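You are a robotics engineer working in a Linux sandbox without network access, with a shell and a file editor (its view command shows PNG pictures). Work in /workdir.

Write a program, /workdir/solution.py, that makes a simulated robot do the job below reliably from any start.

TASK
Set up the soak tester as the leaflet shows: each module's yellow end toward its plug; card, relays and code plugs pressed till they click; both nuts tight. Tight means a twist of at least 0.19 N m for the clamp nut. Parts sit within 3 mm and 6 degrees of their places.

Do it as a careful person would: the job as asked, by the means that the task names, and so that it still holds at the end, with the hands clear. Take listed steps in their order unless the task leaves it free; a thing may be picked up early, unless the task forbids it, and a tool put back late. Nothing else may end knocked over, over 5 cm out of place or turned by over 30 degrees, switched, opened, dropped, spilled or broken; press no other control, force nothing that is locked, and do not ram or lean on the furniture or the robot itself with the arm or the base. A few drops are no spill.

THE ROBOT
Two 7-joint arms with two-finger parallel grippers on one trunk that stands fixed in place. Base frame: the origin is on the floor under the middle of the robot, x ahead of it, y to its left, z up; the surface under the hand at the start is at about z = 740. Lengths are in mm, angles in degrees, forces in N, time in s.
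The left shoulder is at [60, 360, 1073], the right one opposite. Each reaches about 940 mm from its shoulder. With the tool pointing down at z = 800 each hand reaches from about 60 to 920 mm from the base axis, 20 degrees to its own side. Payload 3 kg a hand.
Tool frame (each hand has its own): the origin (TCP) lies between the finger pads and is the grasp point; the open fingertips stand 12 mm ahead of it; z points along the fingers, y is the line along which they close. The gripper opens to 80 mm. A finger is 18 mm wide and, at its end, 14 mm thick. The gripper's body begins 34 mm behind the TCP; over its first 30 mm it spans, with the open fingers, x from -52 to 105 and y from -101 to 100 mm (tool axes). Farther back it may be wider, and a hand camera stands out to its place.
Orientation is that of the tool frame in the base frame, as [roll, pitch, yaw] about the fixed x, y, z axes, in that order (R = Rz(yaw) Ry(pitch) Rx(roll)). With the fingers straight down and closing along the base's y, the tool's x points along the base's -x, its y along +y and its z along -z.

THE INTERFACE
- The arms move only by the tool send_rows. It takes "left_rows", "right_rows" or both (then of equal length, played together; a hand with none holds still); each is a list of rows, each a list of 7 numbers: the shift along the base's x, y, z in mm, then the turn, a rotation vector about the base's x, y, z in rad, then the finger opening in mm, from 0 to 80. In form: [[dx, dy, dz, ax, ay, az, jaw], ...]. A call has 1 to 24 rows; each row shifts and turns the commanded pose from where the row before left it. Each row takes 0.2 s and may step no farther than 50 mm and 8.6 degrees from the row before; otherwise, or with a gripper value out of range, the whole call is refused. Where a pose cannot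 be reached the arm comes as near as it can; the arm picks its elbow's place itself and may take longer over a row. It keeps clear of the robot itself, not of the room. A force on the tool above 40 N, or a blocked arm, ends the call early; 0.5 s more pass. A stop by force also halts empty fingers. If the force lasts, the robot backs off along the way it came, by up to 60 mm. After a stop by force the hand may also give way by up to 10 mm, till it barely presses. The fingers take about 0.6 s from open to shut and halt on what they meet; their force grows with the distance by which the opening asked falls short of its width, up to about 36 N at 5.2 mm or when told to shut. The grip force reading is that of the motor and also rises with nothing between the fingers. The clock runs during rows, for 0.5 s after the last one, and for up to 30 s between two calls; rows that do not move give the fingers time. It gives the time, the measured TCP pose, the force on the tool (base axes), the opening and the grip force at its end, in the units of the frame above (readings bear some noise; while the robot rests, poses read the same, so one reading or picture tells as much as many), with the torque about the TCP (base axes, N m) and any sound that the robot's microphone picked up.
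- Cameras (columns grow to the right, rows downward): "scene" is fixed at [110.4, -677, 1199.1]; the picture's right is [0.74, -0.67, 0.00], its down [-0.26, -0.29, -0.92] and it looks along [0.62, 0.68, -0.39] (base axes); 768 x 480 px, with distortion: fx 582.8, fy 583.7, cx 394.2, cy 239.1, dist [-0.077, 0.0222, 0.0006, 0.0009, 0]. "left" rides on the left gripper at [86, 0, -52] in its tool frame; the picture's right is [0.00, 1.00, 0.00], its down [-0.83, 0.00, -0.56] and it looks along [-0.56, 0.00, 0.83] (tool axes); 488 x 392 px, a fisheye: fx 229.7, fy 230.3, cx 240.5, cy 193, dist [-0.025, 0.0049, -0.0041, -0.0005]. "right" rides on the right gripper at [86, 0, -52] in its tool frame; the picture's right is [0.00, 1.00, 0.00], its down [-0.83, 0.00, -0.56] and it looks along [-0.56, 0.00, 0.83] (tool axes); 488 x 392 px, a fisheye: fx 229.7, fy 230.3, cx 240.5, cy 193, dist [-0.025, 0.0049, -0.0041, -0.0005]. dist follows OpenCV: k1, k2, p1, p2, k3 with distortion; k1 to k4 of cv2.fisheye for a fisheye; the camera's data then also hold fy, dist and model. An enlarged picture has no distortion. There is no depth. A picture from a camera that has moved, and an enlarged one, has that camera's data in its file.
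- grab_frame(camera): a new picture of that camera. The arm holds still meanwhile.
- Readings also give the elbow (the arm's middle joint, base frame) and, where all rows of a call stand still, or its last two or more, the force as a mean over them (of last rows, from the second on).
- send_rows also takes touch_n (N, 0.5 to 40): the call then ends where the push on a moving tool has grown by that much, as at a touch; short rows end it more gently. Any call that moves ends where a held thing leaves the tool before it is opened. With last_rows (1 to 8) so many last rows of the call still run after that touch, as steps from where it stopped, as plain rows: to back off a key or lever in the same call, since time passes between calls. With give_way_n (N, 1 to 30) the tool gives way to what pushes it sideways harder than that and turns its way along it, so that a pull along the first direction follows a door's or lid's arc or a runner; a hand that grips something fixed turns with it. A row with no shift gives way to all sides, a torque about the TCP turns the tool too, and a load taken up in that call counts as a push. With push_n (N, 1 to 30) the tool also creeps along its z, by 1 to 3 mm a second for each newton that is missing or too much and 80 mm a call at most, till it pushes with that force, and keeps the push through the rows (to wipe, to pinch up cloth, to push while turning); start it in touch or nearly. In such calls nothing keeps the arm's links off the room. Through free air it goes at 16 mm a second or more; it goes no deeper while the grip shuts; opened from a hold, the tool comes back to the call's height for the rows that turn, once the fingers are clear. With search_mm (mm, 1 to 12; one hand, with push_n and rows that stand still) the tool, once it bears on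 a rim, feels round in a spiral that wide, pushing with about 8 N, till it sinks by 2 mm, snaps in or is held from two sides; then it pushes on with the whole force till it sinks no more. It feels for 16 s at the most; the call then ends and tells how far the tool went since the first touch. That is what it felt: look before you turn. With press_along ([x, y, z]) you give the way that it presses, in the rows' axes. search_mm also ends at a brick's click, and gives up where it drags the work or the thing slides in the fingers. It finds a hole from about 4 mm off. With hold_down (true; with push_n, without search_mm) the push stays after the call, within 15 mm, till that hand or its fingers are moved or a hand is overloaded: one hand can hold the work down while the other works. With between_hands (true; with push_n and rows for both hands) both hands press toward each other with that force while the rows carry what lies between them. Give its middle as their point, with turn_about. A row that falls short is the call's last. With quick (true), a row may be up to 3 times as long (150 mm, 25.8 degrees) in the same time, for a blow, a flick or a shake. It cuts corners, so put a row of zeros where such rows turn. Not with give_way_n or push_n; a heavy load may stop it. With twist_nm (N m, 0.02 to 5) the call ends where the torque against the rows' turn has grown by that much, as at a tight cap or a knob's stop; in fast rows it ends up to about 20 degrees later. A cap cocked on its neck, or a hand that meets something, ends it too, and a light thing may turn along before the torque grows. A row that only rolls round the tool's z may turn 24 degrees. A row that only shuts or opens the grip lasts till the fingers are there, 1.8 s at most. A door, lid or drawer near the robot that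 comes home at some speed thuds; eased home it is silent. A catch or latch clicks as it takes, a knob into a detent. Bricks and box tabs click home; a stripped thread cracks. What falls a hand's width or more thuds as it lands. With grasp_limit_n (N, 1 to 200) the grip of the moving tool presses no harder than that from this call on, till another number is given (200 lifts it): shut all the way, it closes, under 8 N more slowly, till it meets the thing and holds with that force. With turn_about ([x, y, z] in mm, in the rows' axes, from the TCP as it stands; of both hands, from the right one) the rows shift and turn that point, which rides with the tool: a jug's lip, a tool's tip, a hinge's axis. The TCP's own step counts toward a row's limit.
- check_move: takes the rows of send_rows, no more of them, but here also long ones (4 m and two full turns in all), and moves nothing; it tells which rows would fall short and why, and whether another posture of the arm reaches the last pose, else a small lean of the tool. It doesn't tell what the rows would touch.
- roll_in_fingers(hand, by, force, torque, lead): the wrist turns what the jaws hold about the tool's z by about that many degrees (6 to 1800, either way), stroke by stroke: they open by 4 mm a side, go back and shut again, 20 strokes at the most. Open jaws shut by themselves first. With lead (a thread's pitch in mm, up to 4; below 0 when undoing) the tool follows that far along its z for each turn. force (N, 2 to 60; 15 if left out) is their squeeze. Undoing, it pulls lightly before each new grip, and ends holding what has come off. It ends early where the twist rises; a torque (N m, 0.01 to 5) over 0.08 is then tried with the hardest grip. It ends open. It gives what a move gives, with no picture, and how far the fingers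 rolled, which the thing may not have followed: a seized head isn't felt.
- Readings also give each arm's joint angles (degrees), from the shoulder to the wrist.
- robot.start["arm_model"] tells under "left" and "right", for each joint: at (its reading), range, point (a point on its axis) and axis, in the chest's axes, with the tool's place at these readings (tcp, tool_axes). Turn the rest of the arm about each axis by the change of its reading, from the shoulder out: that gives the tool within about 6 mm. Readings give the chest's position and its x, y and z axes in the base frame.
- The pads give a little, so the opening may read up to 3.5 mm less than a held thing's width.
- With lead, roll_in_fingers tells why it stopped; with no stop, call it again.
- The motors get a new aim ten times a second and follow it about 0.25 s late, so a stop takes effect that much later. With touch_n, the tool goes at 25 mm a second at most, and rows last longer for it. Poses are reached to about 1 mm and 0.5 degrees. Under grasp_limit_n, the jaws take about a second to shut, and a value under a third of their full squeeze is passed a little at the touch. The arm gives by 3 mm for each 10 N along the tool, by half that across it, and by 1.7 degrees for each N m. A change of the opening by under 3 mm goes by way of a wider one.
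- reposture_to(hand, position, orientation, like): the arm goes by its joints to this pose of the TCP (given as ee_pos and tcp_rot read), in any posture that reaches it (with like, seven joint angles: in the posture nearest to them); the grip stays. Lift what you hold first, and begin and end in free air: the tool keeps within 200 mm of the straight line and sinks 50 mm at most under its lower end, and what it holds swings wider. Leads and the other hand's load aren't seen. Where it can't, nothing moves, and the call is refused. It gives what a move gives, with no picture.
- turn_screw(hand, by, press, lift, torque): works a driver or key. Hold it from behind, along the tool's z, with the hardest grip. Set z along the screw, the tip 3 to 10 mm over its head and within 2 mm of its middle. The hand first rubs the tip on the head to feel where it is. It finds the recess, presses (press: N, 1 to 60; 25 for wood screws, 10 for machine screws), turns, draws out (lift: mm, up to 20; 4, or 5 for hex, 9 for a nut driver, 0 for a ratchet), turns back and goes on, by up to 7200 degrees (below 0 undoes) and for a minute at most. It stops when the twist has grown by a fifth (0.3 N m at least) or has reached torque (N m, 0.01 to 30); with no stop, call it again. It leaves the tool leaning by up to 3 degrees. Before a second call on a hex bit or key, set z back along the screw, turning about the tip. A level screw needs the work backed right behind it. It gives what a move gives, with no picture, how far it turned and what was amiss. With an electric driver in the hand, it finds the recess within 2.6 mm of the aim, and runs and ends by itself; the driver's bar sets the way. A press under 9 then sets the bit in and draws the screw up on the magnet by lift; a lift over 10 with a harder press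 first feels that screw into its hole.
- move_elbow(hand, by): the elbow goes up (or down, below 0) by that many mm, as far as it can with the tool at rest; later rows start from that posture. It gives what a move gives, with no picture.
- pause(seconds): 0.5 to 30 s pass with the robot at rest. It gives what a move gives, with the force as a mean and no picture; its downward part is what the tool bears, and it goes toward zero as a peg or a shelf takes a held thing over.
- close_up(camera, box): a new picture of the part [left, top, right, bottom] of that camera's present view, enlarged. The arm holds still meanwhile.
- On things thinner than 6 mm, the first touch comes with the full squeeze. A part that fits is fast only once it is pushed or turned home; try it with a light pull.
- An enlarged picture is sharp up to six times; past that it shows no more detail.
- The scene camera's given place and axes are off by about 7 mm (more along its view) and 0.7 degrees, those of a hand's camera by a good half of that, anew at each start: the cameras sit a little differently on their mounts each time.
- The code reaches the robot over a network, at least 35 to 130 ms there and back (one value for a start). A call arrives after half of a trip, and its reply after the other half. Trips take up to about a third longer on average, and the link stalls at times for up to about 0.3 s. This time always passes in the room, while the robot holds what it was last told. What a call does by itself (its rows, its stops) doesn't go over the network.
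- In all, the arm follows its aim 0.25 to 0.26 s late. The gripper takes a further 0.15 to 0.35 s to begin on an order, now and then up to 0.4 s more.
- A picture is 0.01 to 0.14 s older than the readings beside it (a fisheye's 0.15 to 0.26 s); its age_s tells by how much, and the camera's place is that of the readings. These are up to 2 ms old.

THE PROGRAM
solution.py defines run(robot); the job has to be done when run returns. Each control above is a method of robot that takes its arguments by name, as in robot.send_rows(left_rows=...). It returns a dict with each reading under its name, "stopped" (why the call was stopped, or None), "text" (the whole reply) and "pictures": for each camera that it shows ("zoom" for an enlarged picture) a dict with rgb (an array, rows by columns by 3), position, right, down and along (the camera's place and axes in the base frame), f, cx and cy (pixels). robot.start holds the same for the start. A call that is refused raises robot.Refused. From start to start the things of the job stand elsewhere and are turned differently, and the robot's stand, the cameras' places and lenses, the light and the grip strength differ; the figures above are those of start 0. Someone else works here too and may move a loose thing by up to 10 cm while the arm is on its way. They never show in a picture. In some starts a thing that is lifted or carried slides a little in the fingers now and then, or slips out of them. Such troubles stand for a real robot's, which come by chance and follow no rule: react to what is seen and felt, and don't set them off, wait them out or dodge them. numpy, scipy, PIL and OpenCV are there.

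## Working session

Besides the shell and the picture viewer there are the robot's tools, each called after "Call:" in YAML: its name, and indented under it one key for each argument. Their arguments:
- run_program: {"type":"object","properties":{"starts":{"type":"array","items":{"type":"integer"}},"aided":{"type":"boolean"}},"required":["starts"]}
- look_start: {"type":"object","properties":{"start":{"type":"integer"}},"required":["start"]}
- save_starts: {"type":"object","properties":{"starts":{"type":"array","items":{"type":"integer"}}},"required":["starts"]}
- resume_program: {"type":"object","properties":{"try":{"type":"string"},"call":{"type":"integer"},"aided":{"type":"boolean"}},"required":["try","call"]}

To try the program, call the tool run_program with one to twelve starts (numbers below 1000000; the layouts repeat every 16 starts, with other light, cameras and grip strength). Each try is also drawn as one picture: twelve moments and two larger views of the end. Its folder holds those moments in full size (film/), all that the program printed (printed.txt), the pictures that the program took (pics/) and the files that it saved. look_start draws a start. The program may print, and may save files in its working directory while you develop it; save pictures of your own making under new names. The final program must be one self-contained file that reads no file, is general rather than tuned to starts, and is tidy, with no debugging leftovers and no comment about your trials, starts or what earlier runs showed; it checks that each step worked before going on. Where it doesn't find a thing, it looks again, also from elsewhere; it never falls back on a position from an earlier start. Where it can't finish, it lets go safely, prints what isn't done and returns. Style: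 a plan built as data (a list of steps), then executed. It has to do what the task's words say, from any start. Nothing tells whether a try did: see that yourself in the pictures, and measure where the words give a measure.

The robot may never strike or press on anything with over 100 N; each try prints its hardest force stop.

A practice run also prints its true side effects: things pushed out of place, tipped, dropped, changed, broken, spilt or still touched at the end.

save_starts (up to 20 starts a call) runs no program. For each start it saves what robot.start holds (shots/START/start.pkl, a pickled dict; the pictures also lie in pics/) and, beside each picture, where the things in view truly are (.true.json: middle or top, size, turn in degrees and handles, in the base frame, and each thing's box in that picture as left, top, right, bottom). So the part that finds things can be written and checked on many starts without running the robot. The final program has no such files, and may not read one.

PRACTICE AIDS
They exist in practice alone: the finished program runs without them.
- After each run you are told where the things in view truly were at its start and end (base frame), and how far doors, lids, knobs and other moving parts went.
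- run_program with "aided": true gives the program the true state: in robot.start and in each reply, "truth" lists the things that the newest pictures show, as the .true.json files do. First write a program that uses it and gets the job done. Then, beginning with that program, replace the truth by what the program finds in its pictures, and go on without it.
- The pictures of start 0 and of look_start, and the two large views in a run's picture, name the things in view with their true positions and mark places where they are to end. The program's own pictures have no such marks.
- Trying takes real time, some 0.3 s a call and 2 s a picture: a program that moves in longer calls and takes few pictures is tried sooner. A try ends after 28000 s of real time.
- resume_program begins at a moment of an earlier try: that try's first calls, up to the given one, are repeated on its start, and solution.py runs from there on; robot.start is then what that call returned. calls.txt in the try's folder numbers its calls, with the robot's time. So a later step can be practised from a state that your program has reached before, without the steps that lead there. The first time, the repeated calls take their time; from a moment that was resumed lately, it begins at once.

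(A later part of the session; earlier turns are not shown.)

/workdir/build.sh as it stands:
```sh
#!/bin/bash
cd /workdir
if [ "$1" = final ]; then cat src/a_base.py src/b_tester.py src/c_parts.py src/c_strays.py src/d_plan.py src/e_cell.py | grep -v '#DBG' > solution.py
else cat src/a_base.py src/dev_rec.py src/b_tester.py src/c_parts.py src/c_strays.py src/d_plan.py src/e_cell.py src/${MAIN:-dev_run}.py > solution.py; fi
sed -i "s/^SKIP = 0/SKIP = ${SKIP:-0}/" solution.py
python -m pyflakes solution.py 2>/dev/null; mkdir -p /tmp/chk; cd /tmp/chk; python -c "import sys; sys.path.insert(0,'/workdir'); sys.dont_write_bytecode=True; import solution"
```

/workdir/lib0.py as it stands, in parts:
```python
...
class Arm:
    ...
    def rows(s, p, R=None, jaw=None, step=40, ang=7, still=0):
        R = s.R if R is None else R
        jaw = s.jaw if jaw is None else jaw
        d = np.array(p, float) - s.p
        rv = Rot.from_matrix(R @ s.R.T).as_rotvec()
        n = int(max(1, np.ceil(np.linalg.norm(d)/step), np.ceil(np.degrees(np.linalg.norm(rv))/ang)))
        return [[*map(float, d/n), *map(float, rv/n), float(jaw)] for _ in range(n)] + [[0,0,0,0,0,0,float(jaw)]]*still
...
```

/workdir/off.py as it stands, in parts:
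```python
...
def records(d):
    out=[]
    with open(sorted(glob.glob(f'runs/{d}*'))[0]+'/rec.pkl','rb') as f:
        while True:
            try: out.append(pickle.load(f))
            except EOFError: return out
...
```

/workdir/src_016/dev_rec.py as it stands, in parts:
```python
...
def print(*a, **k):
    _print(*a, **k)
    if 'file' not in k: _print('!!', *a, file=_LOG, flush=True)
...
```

```bash
cd /workdir && sed -n 331,625p src/e_cell.py; cat src/dev_rec.py src/dev_run.py src/dev_fault.py
```

```text
            return leg
        legs = list(islice(righting_legs(self.arms, part, solids), 24))
        for leg in legs:
            after = Part(kind, grounded(kind, levelled(kind, leg.goal)))
            if kind is CARD and after.pose[2, 0] < 0:
                onward = flat_card_leg(self.arms, after, step.seat, solids)
            else:
                onward = not after.astray or next(righting_legs(self.arms, after, solids), None)
            if onward:
                return leg
        return legs[0] if legs else None

    def choose(self, step):
        """The next carry for a step. A part that has gone astray comes first, since it may be in the way."""
        loose = self.loose(step.kind)
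        for parts in [[part] for part in loose if part.astray] + [[part for part in loose if not part.astray]]:
            leg = self.toward_seat(parts, step)
            for part in parts:
                leg = leg or self.from_lying(part, step)
            if leg:
                return leg
        raise Trouble(f'no {step.kind.name} is within reach')

    # ---- taking and putting

    def take(self, leg):
        """Looks at the part from three sides, grips it and lifts it clear."""
        arm, part, grip, pose = leg.arm, leg.part, leg.grip, leg.start
        kind, solids = part.kind, self.solids(part)
        self.use(arm)
        rise = grip.back(pose, kind.corners(pose)[:, 2].max() + TIP + 14 - (pose @ grip.tool)[2, 3])
        first, second = self.viewpoints(arm, kind, pose, rise @ pose @ grip.tool, solids)
        self.travel(arm, first, jaw=80)
        views = [arm.close_up(kind.corners(pose), 14)]
        pose = self.measure(views, part, pose, (6, 3, 1.5, 0.7))
        self.travel(arm, second)
        views.append(arm.close_up(kind.corners(pose)))
        pose = self.measure(views, part, pose, (3, 1.5, 0.7))
        arm.set_jaw(grip.width + leg.play)
        self.travel(arm, rise @ pose @ grip.tool)
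        views.append(arm.close_up(kind.corners(pose)))
        part.pose = pose = self.measure(views, part, pose, (1.5, 0.8, 0.5, 0.4))
        arm.move(shift(z=arm.overhang) @ pose @ grip.tool, step=6, touch_n=8)
        width = arm.set_jaw(0)
        if not grip.width - 5 < width < grip.width + 2:
            raise Trouble(f'the fingers did not close on the {kind.name}')
        view = arm.close_up(kind.corners(pose), 6)
        held = grip.centred(inverse(view.tool) @ pose)
        found = self.look_in_hand(view, part, held)
        log('  grip', width, (view.tool @ (found.pose - held))[:3, 3], turn_of(found.pose @ inverse(held)), round(found.share, 2))  #DBG
        dump('take', kind.name, views + [view], pose)  #DBG
        self.load = Load(leg, found.pose, found.share, width)
        arm.move(shift(z=16 if kind is CARD or part.astray else 8) @ arm.aim, step=5)

    def check_load(self):
        """Makes sure that the part is still in the fingers, and notes how it has slid there."""
        load = self.load
        arm, part = load.leg.arm, load.leg.part
        if abs(arm.reading('width') - load.width) > 3:
            raise Trouble(f'the {part.kind.name} has left the fingers')
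        view = arm.close_up(part.kind.corners(arm.pose @ load.held), 20)
        now = self.look_in_hand(view, part, load.held, (1, 0.6, 0.4))
        if now.share < 0.85 * load.share:
            slid = [inverse(view.tool) @ shift(z=-depth) @ view.tool @ load.held for depth in (0, 3, 6)]
            fits = [self.look_in_hand(view, part, held, (2.5, 1.5, 1, 0.6, 0.4)) for held in slid]
            now = max([now, *fits], key=lambda found: found.count)
        if now.share < 0.65 * load.share or part.kind is CARD and load.leg.grip.rough:
            log('  PIVOT?', round(now.share, 2))  #DBG
            now = self.look_in_hand(view, part, now.pose, pivoting=True)
        log('  hand', (view.tool @ (now.pose - load.held))[:3, 3], turn_of(now.pose @ inverse(load.held)), round(now.share, 2), arm.reading('width'))  #DBG
        dump('hand', part.kind.name, [view], view.tool @ load.held)  #DBG
        if now.share > 0.6 * load.share:
            load.held = now.pose

    def height_over(self, goal):
        return (self.load.leg.arm.pose @ self.load.held)[2, 3] - goal[2, 3]

    def let_go(self, goal):
        """Opens the fingers a little and draws the hand up."""
        load, self.load = self.load, None
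        arm, part = load.leg.arm, load.leg.part
        arm.set_jaw(load.width + 5)
        part.pose = goal
        arm.move(load.leg.grip.back(goal, np.ptp(part.kind.corners(goal)[:, 2]) + 18) @ arm.aim, step=8)

    def set_down(self, goal):
        """Puts the load on the bench; let go at a slant, it tips onto a face."""
        load = self.load
        arm, part = load.leg.arm, load.leg.part
        height = 16 if part.kind is CARD else 9
        self.travel(arm, shift(z=height) @ goal @ inverse(load.held))
        self.check_load()
        arm.move(shift(z=height - 2) @ goal @ inverse(load.held), step=3)
        arm.feel(height + 4, 3)
        log('  down', round(self.height_over(goal), 2), arm.reading('joint angles').round())  #DBG
        self.let_go(goal)
        if part.astray:
            part.pose = grounded(part.kind, levelled(part.kind, goal))

    def guide_in(self, seat):
        """Lowers the load onto its guides, trying round about if it lands beside them."""
        load = self.load
        arm, kind = load.leg.arm, load.leg.part.kind
        how, solids = HANDLING[kind], self.solids(load.leg.part)
        tool = seat @ inverse(load.held)
        release = next((lift for lift in np.arange(0, how.drop, 0.25)
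                        if room_for_hand(shift(z=lift - arm.overhang) @ tool, load.width + 5, solids) > 0.2), how.drop)
        for n, across in enumerate(SEARCH):
            if n % 3 == 2:
                self.check_load()
                tool = seat @ inverse(load.held)
            aim = shift(*apply(turn(z=yaw_of(tool @ DOWN)), [*across, 0])) @ tool
            for height in (5, 3.5, 2)[n > 0:]:
                arm.move(shift(z=how.entry + height) @ aim, step=2)
            log('  over', across, (arm.pose - aim)[:2, 3], end='')  #DBG
            arm.feel(how.entry + 2 - (release - 0.5 if release else -3), 10 if how.clicks else 8)
            log(' left', round(self.height_over(seat), 2), 'of', release, (arm.pose - aim)[:2, 3], arm.reading('wrist_force'), arm.heard)  #DBG
            if 'snap' in arm.heard or self.height_over(seat) < max(min(release + 1, how.entry - 1.4), how.entry - 3):
                return release
            arm.move(shift(z=how.entry + 4 - self.height_over(seat)) @ arm.aim, step=2)
        raise Trouble(f'the {kind.name} does not go in')

    def press_home(self, seat):
        arm = self.load.leg.arm
        for force in (15, 22, 30):
            if 'snap' not in arm.heard:
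                arm.feel(self.height_over(seat) + 0.7 * force, force)
                log('  press', force, round(self.height_over(seat), 2), arm.heard)  #DBG
        if 'snap' not in arm.heard:
            raise Trouble('no click was heard')

    def screw_on(self, seat):
        """Sets the nut on its stud, turns it till the thread has caught, and runs it down."""
        load = self.load
        arm = load.leg.arm
        yaws = arm.stroke(seat @ inverse(load.held))
        for height, step in ((8, 40), (5, 2), (3.5, 2), (2, 2)):
            arm.move(shift(z=HANDLING[NUT].entry + height) @ seat @ turn(z=yaws[0]) @ inverse(load.held), step=step)
        arm.feel(9, 4)
        log('  on stud', round(self.height_over(seat), 2), (arm.pose @ load.held - seat)[:2, 3], arm.reading('wrist_force'), CALLS[0], yaws[0], yaws[-1])  #DBG
        arm.play([arm.aim @ turn(z=yaws[0] - yaw) for yaw in yaws], push_n=5)
        arm.restart()
        log('  caught', round(self.height_over(seat), 2), (arm.pose @ load.held - seat)[:2, 3], arm.reading('wrist_force'), arm.reply['stopped'])  #DBG
        for _ in range(6):
            arm.command('roll_in_fingers', hand=arm.name, by=1500, force=20, torque=0.15, lead=NUT_LEAD)
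            arm.restart()
            log('  roll', round(self.height_over(seat), 2), arm.reply['stopped'], arm.reply['fingers rolled'], arm.reply['strokes'], arm.reading('width'), arm.heard)  #DBG
            if arm.reading('width') < NUT.size[0] - 5:
                raise Trouble('the nut has left its stud')
            if arm.reply['stopped'] and self.height_over(seat) < 2.5:
                break
        arm.jaw = load.width = NUT.size[0] + 10

    def inspect(self, arm, part):
        """Looks from two sides whether a part lies as it should."""
        kind, seat, solids = part.kind, part.pose, self.solids(part)
        views = [arm.close_up(kind.corners(seat), 12)]
        self.travel(arm, self.viewpoints(arm, kind, seat, arm.aim, solids)[1])
        views.append(arm.close_up(kind.corners(seat), 12))
        found = fit(views, kind, seat, (2, 2, 2, 4, 4, 0.01 if kind is NUT else 4), (3, 1.5, 0.8, 0.5), solids)
        log('  seated', (inverse(seat) @ found.pose)[:3, 3], turn_of(inverse(seat) @ found.pose), round(found.share, 2))  #DBG
        dump('seated', kind.name, views, seat)  #DBG
        if found.share < 0.5 or not sits(kind, found.pose, seat):
            self.lose(part, seat)
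            raise Trouble(f'the {kind.name} does not lie right')

    def put_in(self, seat):
        """Puts the load in its place and makes sure that it sits there."""
        load = self.load
        arm, part, how = load.leg.arm, load.leg.part, HANDLING[load.leg.part.kind]
        self.travel(arm, shift(z=how.entry + 8) @ seat @ inverse(load.held))
        self.check_load()
        arm.heard = ''
        if part.kind is NUT:
            self.screw_on(seat)
        else:
            release = self.guide_in(seat)
            if how.clicks:
                self.press_home(seat)
            elif self.height_over(seat) > release + 1:
                arm.feel(self.height_over(seat) - release + 6, 12)
                log('  more', round(self.height_over(seat), 2))  #DBG
        part.seated = how.clicks
        self.let_go(seat)
        if not how.clicks:
            self.inspect(arm, part)
            part.seated = True

    def put_back(self):
        """Puts the load down where it came from, or else on a free spot."""
        load = self.load
        arm, part, grip = load.leg.arm, load.leg.part, load.leg.grip
        kind, solids = part.kind, self.solids(part)
        if over_plate((arm.pose @ load.held)[:3, 3]):
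            arm.move(shift(z=HANDLING[kind].entry + 8) @ arm.aim, step=4)
        places = places_to_lie(arm, kind, grip, best_way_to_lie(kind, grip)[1], solids, arm.aim[:2, 3])
        self.set_down(next(places, part.pose) if part.astray else part.pose)

    def recover(self):
        """After trouble: gets the hand empty and clear."""
        arm, load = self.busy, self.load
        arm.play([arm.aim] * 3)
        if load and abs(arm.reading('width') - load.width) < 3:
            self.put_back()
            self.lose(load.leg.part, load.leg.part.pose)
            return
        if load:
            log('LOST', load.leg.part.kind.name, 'from', load.leg.start[:3, 3], 'stop', arm.aim[:3, 3], 'call', CALLS[0], arm.heard)  #DBG
            self.lose(load.leg.part, arm.pose @ load.held)
        self.load = None
        arm.set_jaw(arm.reading('width') + 6)
        with suppress(OutOfReach):
            arm.move(shift(z=max(0, 90 - arm.aim[2, 3])) @ arm.aim, step=10)

    # ---- the steps of the plan

    def install(self, step):
        """Brings a part to its seat, in as many carries as it takes."""
        for _ in range(CARRIES):
            for part in self.parts:
                if part.kind is step.kind and sits(step.kind, part.pose, step.seat):
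                    part.seated = part.seated or not HANDLING[step.kind].clicks
                    if part.seated:
                        return
            leg = self.choose(step)
            log(step.name, 'call', CALLS[0], leg.arm.name, 'final' if leg.final else f'via {leg.goal[:2, 3]} {leg.goal[2, :3]}', round(leg.cost, 1), leg.start[:2, 3], round(yaw_of(leg.start)), 'grip', leg.grip.width, leg.grip.tool[:3, 3], turn_of(leg.grip.tool @ DOWN).round())  #DBG
            self.take(leg)
            if leg.final:
                self.put_in(leg.goal)
                return
            self.set_down(leg.goal)
            if tilt_of(leg.goal) > 1 or tilt_of(leg.start) > 30:
                self.review(leg.part)
        raise Trouble(f'the {step.kind.name} does not come to stand')

    def tighten(self, step):
        """Turns a nut that is down with the hardest grip, until the wrist feels enough twist."""
        arm = max(self.arms, key=lambda arm: arm.side * step.seat[1, 3])
        start = step.seat @ tool_pose((0, 0, 16), 30 - 50 * arm.side)
        self.use(arm)
        self.travel(arm, shift(z=30) @ start, jaw=NUT.size[0] + 12)
        for torque in NUT_TORQUES:
            arm.move(start, step=6, touch_n=8)
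            if abs(arm.set_jaw(0) - NUT.size[0]) > 4:
                raise Trouble('the nut is not on its stud')
            twists = []
            for _ in range(3):
                arm.play([arm.aim])
                twists.append(arm.reading('wrist_torque')[2])
            stopped = arm.play([start @ turn(z=3 * k) for k in range(1, 25)],
                               twist_nm=max(torque - float(np.mean(twists)), 0.1))
            log('  twist', torque, np.round(twists, 2), stopped and stopped[:90], arm.reading('wrist_torque')[2], arm.reading('grasp_force'), arm.heard)  #DBG
            arm.set_jaw(NUT.size[0] + 12)
            if stopped and 'torque' in stopped:
                arm.move(shift(z=45) @ arm.aim, step=8)
                return
        raise Trouble('the nut does not come tight')

    def carry_out(self, step):
        """Does one step of the plan, in several attempts if need be."""
        for attempt in range(ATTEMPTS):
            try:
                if attempt:
                    self.recover()
                    self.take_stock(step.kind, attempt - 1)
                getattr(self, step.action)(step)
                return
            except Trouble as trouble:
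                print(f'{step.name}: {str(trouble)[:110]}')
                log('TROUBLE call', CALLS[0], self.busy.pose[:3, 3], self.busy.heard, self.busy.reading('joint angles').round())  #DBG
                if attempt > 5:  #DBG
                    break  #DBG
        raise Trouble(f'{step.name}: given up')

    def stand_down(self):
        """Puts down what is held and takes the hands out of the way."""
        for action in (self.recover, lambda: self.park(self.busy)) if self.busy else ():
            try:
                action()
            except Trouble as trouble:
                print(trouble)


def run(robot):
    cell, left_to_do = Cell(robot), list(PLAN)
    try:
        cell.prepare()
        cell.survey()
        while left_to_do:
            cell.carry_out(left_to_do[0])
            del left_to_do[0]
    except Trouble as trouble:
        print(trouble)
        print('not done:', ', '.join(f'{step.action} {step.name}' for step in left_to_do))
    cell.stand_down()


# ---- development recorder
import pickle as _pk, zlib as _zl
np.set_printoptions(precision=2, suppress=True, linewidth=200)
CALLS = [0]
_LOG = open('log.txt', 'w'); _DUMP = open('dump.pkl', 'wb'); _PICS = {}
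def log(*a, **k): print(*a, **k, file=_LOG, flush=True)
_print = print
def print(*a, **k):
    _print(*a, **k)
    if 'file' not in k: _print('!!', *a, file=_LOG, flush=True)
def dump(tag, name, views, pose):
    _pk.dump((tag, name, [(v.data['call'], v.camera, v.tool, v.opening, v.gain) for v in views], pose), _DUMP); _DUMP.flush()
class Rec:
    def __init__(s, robot):
        s._r = robot; s.start = robot.start; s.Refused = robot.Refused; s._f = open('rec.pkl', 'wb'); s._save('start', {}, robot.start)
    def _save(s, name, kw, r):
        for p in r.get('pictures', {}).values(): p['call'] = CALLS[0]
        r = dict(r); r['pictures'] = {k: {**p, 'rgb': cv2.imencode('.jpg', np.asarray(p['rgb']), [cv2.IMWRITE_JPEG_QUALITY, 97, cv2.IMWRITE_JPEG_SAMPLING_FACTOR, cv2.IMWRITE_JPEG_SAMPLING_FACTOR_444])[1]} for k, p in r.get('pictures', {}).items()}
        _pk.dump((name, kw, r), s._f); s._f.flush()
    def __getattr__(s, name):
        f = getattr(s._r, name)
        def call(**kw):
            r = f(**kw); CALLS[0] += 1; s._save(name, kw, r); return r
        return call

RESUME = None
SKIP = 0
_STATES = open('states.pkl', 'wb')
def keep(cell):
    arms = [{k: v for k, v in vars(a).items() if k != 'robot'} for a in cell.arms]
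    for a in arms:
        a['reply'] = {k: v for k, v in a['reply'].items() if k != 'pictures'}
        a['first_picture'] = {**a['first_picture'], 'rgb': np.zeros_like(a['first_picture']['rgb'])}
    box = lambda bs: [(b.pose, b.half, b.radius) for b in bs]
    st = dict(call=CALLS[0], arms=arms, parts=[(p.kind.name, {k: v for k, v in vars(p).items() if k != 'kind'}) for p in cell.parts], holder=box(cell.holder), leaflet=box(cell.leaflet), busy=cell.arms.index(cell.busy))
    _pk.dump((CALLS[0], _zl.compress(_pk.dumps(st))), _STATES); _STATES.flush()
def resumed(robot):
    if RESUME is None: return None
    import base64
    st = _pk.loads(_zl.decompress(base64.b64decode(RESUME)))
    real = Arm.__init__; Arm.__init__ = lambda s, r, n: None
    cell = Cell(robot); Arm.__init__ = real
    for a, d in zip(cell.arms, st['arms']): vars(a).update(d); a.robot = robot
    names = {k.name: k for k in KINDS}
    cell.parts = [Part(names[n], **d) for n, d in st['parts']]
    cell.holder = [Box(*b) for b in st['holder']]; cell.leaflet = [Box(*b) for b in st['leaflet']]; cell.busy = cell.arms[st['busy']]
    log('resumed at', st['call'])
    return cell


def run(robot):
    robot = Rec(robot)
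    cell = resumed(robot)
    try:
        if cell is None:
            cell = Cell(robot)
            cell.prepare()
            cell.survey()
        for step in PLAN[SKIP:]:
            keep(cell)
            cell.carry_out(step)
    except Trouble as trouble:
        print('NOT DONE', trouble)
    cell.stand_down()


FAULT = {'socket': 0.3, 'module': 0.3, 'card': 0.9, 'relay': 0.3, 'clamp bar': 0.4, 'nut': 0.4}
def run(robot):
    robot = Rec(robot)
    cell = Cell(robot)
    cell.prepare()
    cell.survey()
    rng = np.random.default_rng(int(abs(cell.arms[0].correction[0, 3]) * 1e6))
    real_travel, dropped = cell.travel, []
    def travel(arm, goal, jaw=None):
        load = cell.load
        if not load or rng.random() > FAULT.get(load.leg.part.kind.name, 0.4) * 0.25 ** dropped.count(step.name):
            return real_travel(arm, goal, jaw)
        dropped.append(step.name)
        real = arm.move; got = []
        arm.move = lambda *goals, **kw: got.extend(goals)
        real_travel(arm, goal); del arm.move
        poses = arm.path(got, 25); k = int(rng.integers(min(2, len(poses) - 1), max(len(poses) - 1, 3)))
        axes = arm.frame[:3, :3]; poses = poses[:min(k + 4, len(poses))]
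        if len(poses) > 24: arm.play(poses[:-24]); k -= len(poses) - 24; poses = poses[-24:]
        rows = [np.r_[axes @ (b - a)[:3, 3], axes @ np.radians(turn_of(b @ inverse(a))), 0 if i < k else load.width + 3] for i, (a, b) in enumerate(zip([arm.aim, *poses], poses))]
        arm.command('send_rows', **{f'{arm.name}_rows': np.round(rows, 5).tolist()}); arm.restart()
        arm.set_jaw(load.width + 6)
        raise Trouble('test drop')
    cell.travel = travel
    try:
        for step in PLAN[SKIP:]:
            keep(cell)
            cell.carry_out(step)
    except Trouble as trouble:
        print('NOT DONE', trouble)
    cell.stand_down()
```

```bash
cd /workdir && cat off.py lg t4.py; ls runs | tail -30
```

```text
# offline helpers
import pickle, glob, json, time
log=print
for _f in ('a_base','b_tester','c_parts','c_strays','d_plan'): exec(open(f'/workdir/src/{_f}.py').read())
np.set_printoptions(precision=2, suppress=True, linewidth=170)
class FakeArm:
    def __init__(s,corr,frame,gain=np.ones(3),w=80): s.correction,s.frame,s.gain,s.w=corr,frame,gain,w
    def reading(s,what): return s.w
def surveys():
    for d in sorted(glob.glob('runs/009_*')+glob.glob('runs/010_*')):
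        S=pickle.load(open(d+'/survey.pkl','rb')); n=int(d.split('start')[1]); out={}
        for arm in ('left','right'):
            pics,corr,tester=S[arm]
            g=bench_gain(View(pics[3],FakeArm(corr,np.eye(4))))
            out[arm]=([View(p,FakeArm(corr,tester,g)) for p in pics],tester)
        yield n,out,json.load(open(f'shots/{n}/pics/000_scene.true.json'))['things']
def draw(view,items,solids=()):
    im=np.clip(view.rgb,0,255).astype(np.uint8).copy()
    for kind,pose in items:
        for sh in kind.shapes:
            p,n=outline_of(view,kind,sh,pose,solids)
            if len(p):
                for q in view.project(apply(pose,p)): cv2.circle(im,tuple(int(round(a)) for a in q),0,(255,0,255),-1)
    return im[::-1,::-1]
def save(ims,name,cols=4,scale=1.0):
    h=max(i.shape[0] for i in ims); w=max(i.shape[1] for i in ims)
    W=np.zeros((h*((len(ims)+cols-1)//cols),w*min(cols,len(ims)),3),np.uint8)
    for k,i in enumerate(ims): W[k//cols*h:k//cols*h+i.shape[0],k%cols*w:k%cols*w+i.shape[1]]=i
    if scale!=1: W=cv2.resize(W,None,fx=scale,fy=scale,interpolation=cv2.INTER_AREA)
    cv2.imwrite(name,W[...,::-1])
from PIL import Image
CAL0={'right':np.array([-0.13,-2.17,1.51,-0.11,0.05,-0.47]),'left':np.array([0.74,2.38,6.02,-0.07,-0.21,-0.08])}
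BRD0={'right':nudge(np.array([779.67,-50.77,754.11,0,0,0.1])),'left':nudge(np.array([780.18,-50.61,753.39,0,0,-0.05]))}
def load4(k,arm):
    f=f'runs/004_start0/pics/{k:03d}_zoom'; c=json.load(open(f+'.json')); c['rgb']=np.array(Image.open(f+'.png').convert('RGB'))
    return View(c,FakeArm(nudge(CAL0[arm]),BRD0[arm],np.ones(3)*1.05))
def records(d):
    out=[]
    with open(sorted(glob.glob(f'runs/{d}*'))[0]+'/rec.pkl','rb') as f:
        while True:
            try: out.append(pickle.load(f))
            except EOFError: return out
def pic(R,i):
    p=list(R[i][2]['pictures'].values())[0]
    return {**p,'rgb':cv2.imdecode(p['rgb'],1)}
KN={k.name:k for k in KINDS}; KN['bar']=BAR
def dumps(d,R=None):
    R=R or records(d); out=[]
    with open(sorted(glob.glob(f'runs/{d}*'))[0]+'/dump.pkl','rb') as f:
        while True:
            try: tag,name,vs,pose=pickle.load(f)
            except EOFError: return out
            views=[]
            for call,cam,tool,op,gain in vs:
                v=View(pic(R,call),FakeArm(np.eye(4),np.eye(4),gain,op)); v.camera,v.tool=cam,tool; v.call=call; v.arm=R[call][1]['camera']; views.append(v)
            out.append((tag,KN[name],views,pose))
def cell_of(d,call=None):
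    import zlib,types
    g=globals()
    if 'Cell' not in g or True:
        g.setdefault('CALLS',[0]); g['dump']=lambda *a:None
        exec(open('/workdir/src/e_cell.py').read(),g)
    f=open(sorted(glob.glob(f'runs/{d}*'))[0]+'/states.pkl','rb'); S={}
    while True:
        try: c,z=pickle.load(f); S[c]=z
        except EOFError: break
    st=pickle.loads(zlib.decompress(S[call or min(S)]))
    real=Arm.__init__; Arm.__init__=lambda s,r,n:None; cell=Cell(None); Arm.__init__=real
    for a,dd in zip(cell.arms,st['arms']): vars(a).update(dd)
    cell.parts=[Part(KN[n],dd['pose'],dd['seated']) for n,dd in st['parts']]; cell.lost_near={}
    cell.holder=[Box(*b) for b in st['holder']]; cell.leaflet=[Box(*b) for b in st['leaflet']]; cell.busy=cell.arms[st['busy']]
    return cell
def strays():
    out=[]
    for n,k,vs,info in pickle.load(open('/tmp/strays.pkl','rb')):
        views=[]
        for data,cam,tool,op,gain in vs:
            v=View(data,FakeArm(np.eye(4),np.eye(4),gain,op)); v.camera,v.tool=cam,tool; views.append(v)
        out.append((n,KN[k],views,info))
    return out
def im8(v,size=None):
    im=np.clip(v.rgb,0,255).astype(np.uint8)[::-1,::-1]
    return im if size is None else cv2.resize(im,(size,size),interpolation=cv2.INTER_AREA)
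def pick(d,want,names=None):
    R=records(d); out=[]
    with open(sorted(glob.glob(f'runs/{d}*'))[0]+'/dump.pkl','rb') as f:
        while True:
            try: tag,name,vs,pose=pickle.load(f)
            except EOFError: return out
            if tag not in want or names and name not in names: continue
            views=[]
            for call,cam,tool,op,gain in vs:
                v=View(pic(R,call),FakeArm(np.eye(4),np.eye(4),gain,op)); v.camera,v.tool=cam,tool; v.call=call; v.arm=R[call][1]['camera']; views.append(v)
            out.append((tag,KN[name],views,pose))
def tile(v,items=(),solids=(),size=300): return cv2.resize(draw(v,items,solids),(size,size),interpolation=cv2.INTER_AREA)
#!/bin/bash
for d in /workdir/runs/$1*; do echo "== $d"; sed 's/  */ /g' $d/log.txt | grep -v '^ seen [12]' | cut -c1-${W:-200}; done
from off import *
import off,sys,gc
cell=cell_of('019_start34')
for tag,kind,ev,(point,kn) in pick('019_start34',['examine'],['white plug']):
    cell.parts=[Part(KN[a],p) for a,p in kn]; t=time.time()
    p=locate(ev,kind,point,cell.by_colour(),cell.solids()); print('\n   ',point,None if p is None else (kind.middle(p),p[2,:3]),round(time.time()-t))
pose=grounded(BAR,shift(-113,40)@turn(z=180)@turn(y=106)); part=Part(BAR,pose); rows=[]
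for g in grips_all_round(BAR,pose):
    if g.width==24 and abs(g.tool[1,1])>0.9:
        t=pose@g.tool; a=strain(t[None])[0]
        if a<np.inf:
            c,l=best_way_to_lie(BAR,g)
            if c<35: rows.append((g.cost+a+c,g.cost,a,c,any(x.reaches(t) for x in cell.arms),tilt_of(t@DOWN),g,l))
print(len(rows))
rows.sort(key=lambda r:r[0])
out=[(r[0],*r[1:6],tilt_of(r[7]),*best_play(part,r[6],TESTER),*r[6].tool[:3,3]) for r in rows[:2000:8] if r[4]]
out=np.array(out); print(out[:3]); print(out[np.argsort(-out[:,7])][:8])
015_start2
015_start4
015_start9
016_start16
016_start17
016_start18
016_start19
016_start21
016_start22
016_start24
016_start26
016_start28
016_start29
016_start30
016_start31
017_start0
017_start10
017_start12
017_start2
017_start3
017_start4
017_start6
017_start8
018_start0
019_start32
019_start33
019_start34
019_start35
019_start36
019_start37
```

```bash
cd /workdir && cat > t4.py <<'E'
from off import *
import sys
for d in ('019_start32','019_start33','019_start35'):
    R=records(d)
    for i,(name,kw,r) in enumerate(R):
        s=r.get('stopped')
        if s and 'as much as was asked' not in s and 'twist' not in s and 'torque' not in s:
            arm='left' if 'left_rows' in kw else 'right'
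            print(d,i,name,arm,s[:150],r[arm+'_ee_pos'],r[arm+'_tcp_rot'],r[arm+'_width'],len(kw.get(arm+'_rows',[])))
E
python t4.py; grep -n "TROUBLE\|!!" runs/019_start3[235]/log.txt | cut -c1-220 | grep -v "test drop" | head -60
```

```text
019_start32 210 send_rows right stopped in row 1 (right hand): the force on the tool passed its limit at 40 N (the readings are from after the stop); the commanded pose is now the me [775.5, -73.3, 773.5] [179.5, 3.6, -90.2] 55.5 5
019_start33 265 send_rows right stopped in row 2 (right hand): the force on the tool passed its limit at 40 N (the readings are from after the stop); the commanded pose is now the me [777.8, -120.9, 774.0] [179.8, -4.1, -90.0] 55.0 5
019_start35 307 send_rows right stopped in row 1 (right hand): the force on the tool passed its limit at 40 N (the readings are from after the stop); the commanded pose is now the me [780.5, -122.6, 774.3] [-179.6, 3.6, -90.1] 54.5 5
runs/019_start32/log.txt:32:TROUBLE call 146 [-92.26  54.89  31.52]  [ 20.  52.  11.  87.  -6.  37. -36.]
runs/019_start32/log.txt:86:!! module 3: the module is not where it was
runs/019_start32/log.txt:87:TROUBLE call 309 [-159.29  328.99   19.44]  [-17.  38.  30. 129.  47. -10. -75.]
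runs/019_start32/log.txt:103:TROUBLE call 366 [-133.02  102.83   24.76]  [36. 44. -9. 99. 10. 37.  6.]
runs/019_start32/log.txt:121:TROUBLE call 431 [65.99 -9.5  59.99]  [ 42.  75. -38.  53.  37.  44.  12.]
runs/019_start32/log.txt:140:!! card: the card is not where it was
runs/019_start32/log.txt:141:TROUBLE call 500 [-229.39   61.78   78.05]  [  16.   34.   18.  112.   26.   38. -110.]
runs/019_start32/log.txt:149:!! card: no card is within reach
runs/019_start32/log.txt:150:TROUBLE call 555 [  6.96  49.75 185.3 ]  [ 51.  62. -38.  55.   4.  62.  77.]
runs/019_start32/log.txt:158:!! card: no card is within reach
runs/019_start32/log.txt:159:TROUBLE call 610 [  6.65  49.65 185.16]  [ 57.  67. -50.  55.  17.  63.  72.]
runs/019_start32/log.txt:168:!! card: no card is within reach
runs/019_start32/log.txt:169:TROUBLE call 667 [  7.08  49.89 185.43]  [ 51.  62. -37.  55.   3.  62.  77.]
runs/019_start32/log.txt:178:!! card: no card is within reach
runs/019_start32/log.txt:179:TROUBLE call 724 [  7.16  50.86 185.35]  [ 51.  62. -37.  55.   4.  62.  77.]
runs/019_start32/log.txt:187:!! card: no card is within reach
runs/019_start32/log.txt:188:TROUBLE call 779 [  6.69  49.74 185.54]  [ 54.  65. -45.  55.  12.  62.  74.]
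runs/019_start32/log.txt:189:!! NOT DONE card: given up
runs/019_start33/log.txt:12:TROUBLE call 87 [-5.96 71.85 31.09]  [25. 64.  2. 63. -7. 47. 30.]
runs/019_start33/log.txt:54:TROUBLE call 217 [-129.67    0.03   12.87]  [ 40.  54.  -7.  82.   8.  44. -59.]
runs/019_start33/log.txt:81:TROUBLE call 305 [-0.62 24.54 36.51]  [ 44.  72. -28.  53.  26.  50.  22.]
runs/019_start33/log.txt:108:TROUBLE call 391 [-101.41  124.72   24.87]  [ 58.  56. -40.  92.  45.  49.   8.]
runs/019_start33/log.txt:128:TROUBLE call 458 [66.18  0.62 60.21]  [ 32.  66. -15.  64.   0.  25.  29.]
runs/019_start33/log.txt:146:!! card: the card is not where it was
runs/019_start33/log.txt:147:TROUBLE call 519 [-140.74   12.15   77.9 ]  [ 17.  36.  10. 107.  34.  31. -94.]
runs/019_start33/log.txt:150:!! card: no card is within reach
runs/019_start33/log.txt:151:TROUBLE call 547 [-69.79 439.66 201.42]  [ -7.  25.   5. 102.  -3.  54.  -1.]
runs/019_start33/log.txt:161:!! card: the card is not where it was
runs/019_start33/log.txt:162:TROUBLE call 587 [ 56.51  -6.13 251.8 ]  [15. 42. 10. 88. 15. -3.  6.]
runs/019_start33/log.txt:169:!! card: no card is within reach
runs/019_start33/log.txt:170:TROUBLE call 624 [ 42.59   0.33 162.58]  [ 44.  53. -28.  77.  15.  27.  19.]
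runs/019_start33/log.txt:173:!! card: no card is within reach
runs/019_start33/log.txt:174:TROUBLE call 652 [-68.87 439.52 199.29]  [ 28.  29. -34. 101.  20.  55. -15.]
runs/019_start33/log.txt:182:!! card: no card is within reach
runs/019_start33/log.txt:183:TROUBLE call 690 [ 42.98   0.54 162.36]  [ 38.  51. -21.  77.   5.  27.  25.]
runs/019_start33/log.txt:184:!! NOT DONE card: given up
runs/019_start35/log.txt:12:TROUBLE call 87 [-6.51 70.83 31.22]  [ 22.  64.   6.  63. -11.  47.  32.]
runs/019_start35/log.txt:39:TROUBLE call 175 [-131.49   20.      9.74]  [ 42.  53. -10.  86.  12.  43.  27.]
runs/019_start35/log.txt:45:!! socket 3: the right arm was stopped: out of reach
runs/019_start35/log.txt:46:TROUBLE call 207 [-163.73   86.73   76.25]  [164. -94. -90.  88. -96.  93. -22.]
runs/019_start35/log.txt:120:TROUBLE call 436 [  60.56 -171.37   57.82]  [  4.  56.   8.  77. -15.  29.  13.]
runs/019_start35/log.txt:126:!! card: no card is within reach
runs/019_start35/log.txt:127:TROUBLE call 474 [  69.71 -184.82  117.14]  [ 46.  67. -50.  73.  25.  41.  52.]
runs/019_start35/log.txt:131:!! card: no card is within reach
runs/019_start35/log.txt:132:TROUBLE call 511 [  69.27 -184.48  116.85]  [ 50.  74. -61.  71.  41.  46.  46.]
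runs/019_start35/log.txt:137:!! card: no card is within reach
runs/019_start35/log.txt:138:TROUBLE call 541 [  68.47 -181.77  116.87]  [ 44.  65. -47.  73.  21.  41.  54.]
runs/019_start35/log.txt:143:!! card: no card is within reach
runs/019_start35/log.txt:144:TROUBLE call 579 [  68.8  -185.11  115.55]  [ 51.  74. -61.  72.  41.  46.  46.]
runs/019_start35/log.txt:149:!! card: no card is within reach
runs/019_start35/log.txt:150:TROUBLE call 617 [  71.28 -183.16  116.26]  [ 43.  65. -46.  72.  20.  41.  55.]
runs/019_start35/log.txt:154:!! card: no card is within reach
runs/019_start35/log.txt:155:TROUBLE call 646 [  69.46 -181.13  117.11]  [ 50.  74. -61.  71.  41.  46.  46.]
runs/019_start35/log.txt:156:!! NOT DONE card: given up
```

```bash
cd /workdir && cat > t4.py <<'E'
from off import *
import sys
for d,c in (('019_start32',210),('019_start33',265),('019_start35',307)):
    R=records(d)
    for i in range(c-7,c+3):
        name,kw,r=R[i]
        print(i,name,{k:(v if 'rows' not in k else (len(v),np.round(np.sum(v,0)[:3],1),v[-1][6])) for k,v in kw.items()},r.get('right_ee_pos'),r.get('right_width'),r.get('right_wrist_force'),r.get('right_grasp_force'),(r.get('stopped') or '')[:40])
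    print()
E
python t4.py; sed -n 44,60p runs/019_start32/log.txt | cut -c1-200
```

```text
203 send_rows {'right_rows': (4, array([-0., -0.,  8.]), 0.0)} [649.8, -30.1, 765.8] 45.5 [0.7, 0.4, 0.0] 40.3 
204 send_rows {'right_rows': (16, array([130.3, -44.5,  20.8]), 0.0)} [780.0, -74.6, 787.3] 45.5 [-0.5, 0.6, -0.7] 39.7 
205 close_up {'camera': 'right', 'box': [151, 189, 307, 345]} None None None None 
206 send_rows {'right_rows': (4, array([ 0.2,  0. , -3.3]), 0.0)} [780.6, -74.3, 783.8] 45.5 [0.2, -0.8, 0.7] 40.3 
207 send_rows {'right_rows': (3, array([-0.2, -0.1, -1.4]), 0.0)} [780.6, -74.5, 782.5] 45.5 [0.0, -0.3, 0.8] 39.6 
208 send_rows {'right_rows': (3, array([-0.1, -0. , -1.5]), 0.0)} [780.2, -74.0, 781.3] 45.5 [-0.2, 0.1, -0.4] 40.3 
209 send_rows {'right_rows': (8, array([ 0. ,  0. , -7.7]), 0.0), 'touch_n': 8} [780.4, -74.3, 773.2] 45.5 [-1.9, -1.5, 0.6] 39.8 
210 send_rows {'right_rows': (5, array([0., 0., 0.]), 50.5)} [775.5, -73.3, 773.5] 55.5 [-3.9, 1.1, 1.2] 0.0 stopped in row 1 (right hand): the force
211 send_rows {'right_rows': (6, array([-0., -0., 29.]), 50.5)} [776.3, -74.2, 803.3] 50.7 [0.2, -0.3, 0.3] 0.1 
212 close_up {'camera': 'right', 'box': [164, 161, 282, 279]} None None None None 

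258 send_rows {'right_rows': (4, array([ 0., -0.,  8.]), 0.0)} [647.9, -28.3, 766.4] 45.5 [0.2, 0.0, -0.5] 38.6 
259 send_rows {'right_rows': (18, array([131.1, -93.7,  20.9]), 0.0)} [779.2, -122.2, 787.7] 45.5 [0.2, -0.9, 0.2] 39.0 
260 close_up {'camera': 'right', 'box': [164, 188, 306, 330]} None None None None 
261 send_rows {'right_rows': (4, array([ 0.5, -0.2, -3.1]), 0.0)} [780.4, -122.6, 785.2] 45.5 [-0.5, 0.4, 0.0] 39.1 
262 send_rows {'right_rows': (3, array([-0.3,  0.1, -1.8]), 0.0)} [780.3, -122.6, 782.7] 45.5 [0.4, -0.3, -0.6] 38.4 
263 send_rows {'right_rows': (3, array([-0.2,  0. , -1.4]), 0.0)} [780.4, -122.5, 781.7] 45.5 [-0.1, 0.4, 0.8] 39.2 
264 send_rows {'right_rows': (9, array([-0. ,  0. , -8.2]), 0.0), 'touch_n': 8} [779.6, -121.7, 772.8] 45.5 [0.0, -1.0, -0.2] 38.6 
265 send_rows {'right_rows': (5, array([0., 0., 0.]), 50.5)} [777.8, -120.9, 774.0] 55.0 [-0.3, 0.7, -1.3] 0.0 stopped in row 2 (right hand): the force
266 send_rows {'right_rows': (6, array([ 0., -0., 29.]), 50.5)} [778.3, -121.9, 803.1] 50.3 [-0.8, -0.5, -0.7] 0.0 
267 close_up {'camera': 'right', 'box': [180, 170, 286, 276]} None None None None 

300 send_rows {'right_rows': (4, array([0., 0., 8.]), 0.0)} [590.7, -30.3, 764.9] 45.4 [0.0, 0.1, -0.6] 32.2 
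301 send_rows {'right_rows': (20, array([189.8, -91.8,  20.9]), 0.0)} [781.0, -122.3, 786.7] 45.4 [0.0, 0.0, 1.2] 31.9 
302 close_up {'camera': 'right', 'box': [165, 186, 325, 346]} None None None None 
303 send_rows {'right_rows': (4, array([-0.8,  0.1, -3.3]), 0.0)} [780.0, -121.8, 783.9] 45.4 [1.3, -0.4, -1.0] 32.1 
304 send_rows {'right_rows': (3, array([ 0. , -0.2, -1.8]), 0.0)} [780.8, -122.6, 781.1] 45.4 [-0.4, 0.5, -1.1] 32.5 
305 send_rows {'right_rows': (3, array([-0.3,  0.2, -1.3]), 0.0)} [780.6, -122.7, 780.2] 45.4 [-0.1, -0.1, -0.8] 32.7 
306 send_rows {'right_rows': (8, array([-0. , -0. , -7.2]), 0.0), 'touch_n': 8} [779.6, -122.3, 772.7] 45.4 [-1.3, -0.1, 0.4] 32.2 
307 send_rows {'right_rows': (5, array([0., 0., 0.]), 50.4)} [780.5, -122.6, 774.3] 54.5 [0.0, -0.1, 0.8] 0.0 stopped in row 1 (right hand): the force
308 send_rows {'right_rows': (6, array([ 0.,  0., 29.]), 50.4)} [779.3, -121.3, 800.7] 50.7 [0.6, 0.4, -0.7] 0.1 
309 close_up {'camera': 'right', 'box': [181, 158, 303, 280]} None None None None 

  seen 1 [-0.07  0.21  0.  ] 1.0 1.0 z -13.8
  seen 2 [-0.16  0.2   0.33] 0.98 0.96 z -13.5
  seen 3 [ 0.01 -0.25 -0.1 ] 0.91 1.0 z -13.6
  grip 45.5 [-0.18 -0.   -0.19] [-0.12 -0.    0.17] 1.0
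  hand [-0.04 -0.   -0.06] [-0.01 -0.    0.02] 0.8 45.5
  over (0, 0) [-0.06  0.53] left 1.48 of 2.0 [0.14 0.23] [-1.9 -1.5  0.6] 
  seated [-0.45 -0.11  0.42] [ 0.08 -0.1  -0.01] 1.0
socket 4 call 214 left via [-130.    0.] [0. 0. 1.] 1.9 [ 42.44 204.19] 26 grip 32.0 [ 0.   0.  15.6] [ 0. -4.  0.]
  seen 1 [-0.11  0.37  0.04] 1.0 1.0 z -13.8
  seen 2 [ 0.76  0.51 -0.85] 0.88 1.0 z -14.7
  seen 3 [ 0.01 -0.02 -0.02] 0.89 0.85 z -14.7
  grip 31.2 [-0.18  0.35  0.28] [ 0.06 -0.    0.25] 0.82
  hand [-0.   -0.15 -0.07] [ 0.14 -0.    0.19] 0.84 31.2
  down -0.38 [ 45.  55. -11.  85.  11.  38.  30.]
socket 4 call 232 right final 8.1 [-130.    0.] 0 grip 46.0 [ 0.   0.  17.6] [ 3. -3. 90.]
  seen 1 [-1.04 -0.94  0.06] 1.0 1.0 z -13.7
  seen 2 [-0.01  0.09  0.07] 1.0 1.0 z -13.7
```

```bash
cd /workdir && cat > t4.py <<'E'
from off import *
import sys,os
for d in sorted(os.listdir('runs')):
    if d[:3] not in ('015','016','019'): continue
    R=records(d); n=0; hits=[]
    for i,(name,kw,r) in enumerate(R):
        if name!='send_rows': continue
        arm='left' if 'left_rows' in kw else 'right'; rows=np.array(kw[arm+'_rows'])
        if len(rows)==5 and 48<rows[-1,6]<52.5 and np.abs(rows[:,:3]).max()==0:
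            n+=1; hits.append((round(rows[-1,6],1),r[arm+'_width'],r[arm+'_ee_pos'][2],'STOP' if r['stopped'] else ''))
        elif r['stopped'] and 'limit' in r['stopped']: hits.append(('other',i))
    print(d,hits)
E
python t4.py; grep -n "def let_go" -A12 src_016/e_cell.py
```

```text
015_start0 []
015_start10 []
015_start13 []
015_start2 []
015_start4 []
015_start9 []
016_start16 [(np.float64(50.3), 50.7, 773.1, ''), (np.float64(50.5), 49.7, 774.4, ''), (np.float64(50.5), 50.0, 773.7, '')]
016_start17 [(np.float64(50.2), 48.4, 775.2, ''), (np.float64(50.5), 50.9, 773.7, '')]
016_start18 [(np.float64(50.2), 50.1, 775.7, ''), (np.float64(50.4), 49.7, 773.6, ''), (np.float64(50.0), 48.2, 772.9, '')]
016_start19 [(np.float64(50.3), 50.2, 776.1, ''), (np.float64(50.3), 50.7, 773.5, ''), (np.float64(50.7), 50.7, 756.3, ''), (np.float64(50.6), 50.3, 773.6, '')]
016_start21 [(np.float64(50.6), 50.7, 773.3, ''), (np.float64(50.2), 49.8, 775.9, ''), (np.float64(50.8), 50.5, 773.7, '')]
016_start22 [(np.float64(50.6), 51.2, 773.0, ''), (np.float64(50.6), 50.4, 773.6, ''), (np.float64(50.9), 50.8, 757.0, ''), (np.float64(50.7), 50.8, 773.8, '')]
016_start24 [(np.float64(50.6), 50.4, 776.3, ''), (np.float64(50.3), 50.5, 773.6, ''), (np.float64(50.8), 50.7, 773.1, '')]
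016_start26 [(np.float64(50.3), 50.4, 773.4, ''), (np.float64(50.6), 50.5, 773.6, ''), (np.float64(50.4), 50.6, 773.6, '')]
016_start28 [(np.float64(50.1), 50.5, 774.1, ''), (np.float64(50.9), 50.8, 774.3, ''), (np.float64(50.6), 48.0, 772.7, '')]
016_start29 [(np.float64(50.6), 50.4, 773.6, ''), (np.float64(50.6), 50.7, 773.7, ''), (np.float64(50.8), 50.8, 754.4, ''), (np.float64(50.5), 50.5, 773.7, '')]
016_start30 [(np.float64(50.3), 50.2, 773.4, ''), (np.float64(50.8), 50.3, 773.6, ''), (np.float64(50.5), 50.5, 773.7, ''), (np.float64(49.5), 49.3, 918.0, '')]
016_start31 [(np.float64(49.9), 50.4, 774.0, ''), (np.float64(50.5), 50.3, 773.4, ''), (np.float64(50.1), 50.6, 773.7, '')]
019_start32 [(np.float64(50.3), 50.3, 773.9, ''), (np.float64(51.8), 51.6, 784.8, ''), (np.float64(50.5), 55.5, 773.5, 'STOP'), (np.float64(49.9), 50.2, 773.5, '')]
019_start33 [(np.float64(50.5), 50.2, 773.7, ''), (np.float64(50.4), 50.2, 774.5, ''), (np.float64(50.3), 50.2, 773.7, ''), (np.float64(51.6), 51.4, 766.5, ''), (np.float64(50.5), 55.0, 774.0, 'STOP')]
019_start34 [(np.float64(51.3), 51.4, 795.5, ''), (np.float64(50.5), 50.6, 773.5, ''), (np.float64(51.8), 52.0, 786.4, ''), (np.float64(50.5), 50.5, 773.8, ''), (np.float64(50.8), 50.3, 773.2, '')]
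019_start35 [(np.float64(50.2), 50.3, 776.1, ''), (np.float64(50.6), 50.9, 773.8, ''), (np.float64(50.6), 50.8, 755.5, ''), (np.float64(50.4), 54.5, 774.3, 'STOP')]
019_start36 [(np.float64(50.2), 50.2, 776.3, ''), (np.float64(50.5), 50.7, 773.8, ''), (np.float64(51.6), 51.8, 786.1, ''), (np.float64(50.6), 50.1, 773.8, ''), (np.float64(52.0), 51.8, 844.8, ''), (np.float64(50.3), 50.1, 756.6, '')]
019_start37 [(np.float64(51.3), 50.8, 796.1, ''), (np.float64(50.8), 50.7, 755.6, ''), (np.float64(50.4), 50.4, 774.7, ''), (np.float64(50.0), 50.0, 776.3, ''), (np.float64(50.6), 50.7, 773.8, '')]
307:    def let_go(self, goal):
308-        """Opens the fingers a little and draws the hand up."""
309-        load, self.load = self.load, None
310-        arm, part = load.leg.arm, load.leg.part
311-        arm.set_jaw(load.width + 5)
312-        part.pose = goal
313-        arm.move(load.leg.grip.back(goal, part.kind.size[2] + 18) @ arm.aim, step=8)
314-
315-    def set_down(self, goal):
316-        """Stands the load on the bench."""
317-        load = self.load
318-        arm = load.leg.arm
319-        self.travel(arm, shift(z=9) @ goal @ inverse(load.held))
```

```bash
cd /workdir && for k in socket module; do echo $k; cat runs/01[69]*/log.txt | awk -v k=$k '/^(socket|module|card|relay|yellow|red|white|blue|clamp|left nut|right nut)/{cur=$1} cur==k && / over /{for(i=1;i<=NF;i++) if($i=="of") print $(i+1)}' | sort | uniq -c; done; cat runs/01[69]*/log.txt | awk '/^(socket|module|card|relay|yellow|red|white|blue|clamp|left nut|right nut)/{cur=$1} cur=="module" && / over /{for(i=1;i<=NF;i++) if($i=="of") print $(i-1)}' | sort -n | awk '{a[NR]=$1} END{for(i=1;i<=NR;i+=5) printf "%s ", a[i]}'
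```

```text
socket
     21 0.0
      2 0.25
      1 0.5
      5 0.75
     13 1.0
      5 1.25
      6 1.5
     12 1.75
      5 2.0
      4 2.25
      8 2.5
      1 2.75
      3 3.0
module
     16 0.0
      8 0.25
     17 0.5
     82 0.75
-0.33 -0.06 0.09 0.14 0.21 0.25 0.3 0.4 0.46 0.52 0.7 0.86 1.01 1.23 1.55 1.68 2.15 2.31 2.66 2.74 2.86 2.96 3.02 3.24 3.96 
```

```bash
cd /workdir && sed -i 's/load.width + 5, solids) > 0.2), how.drop)/load.width + 5, solids) > 0.7), how.drop)/' src/e_cell.py && sed -i "s/'clamp bar': 0.4/'clamp bar': 0.0/; s/'socket': 0.3/'socket': 0.2/" src/dev_fault.py && sed -i 's/if attempt > 5:  #DBG/if attempt > 4:  #DBG/' src/e_cell.py && MAIN=dev_fault ./build.sh
```

```text
(no output)
```

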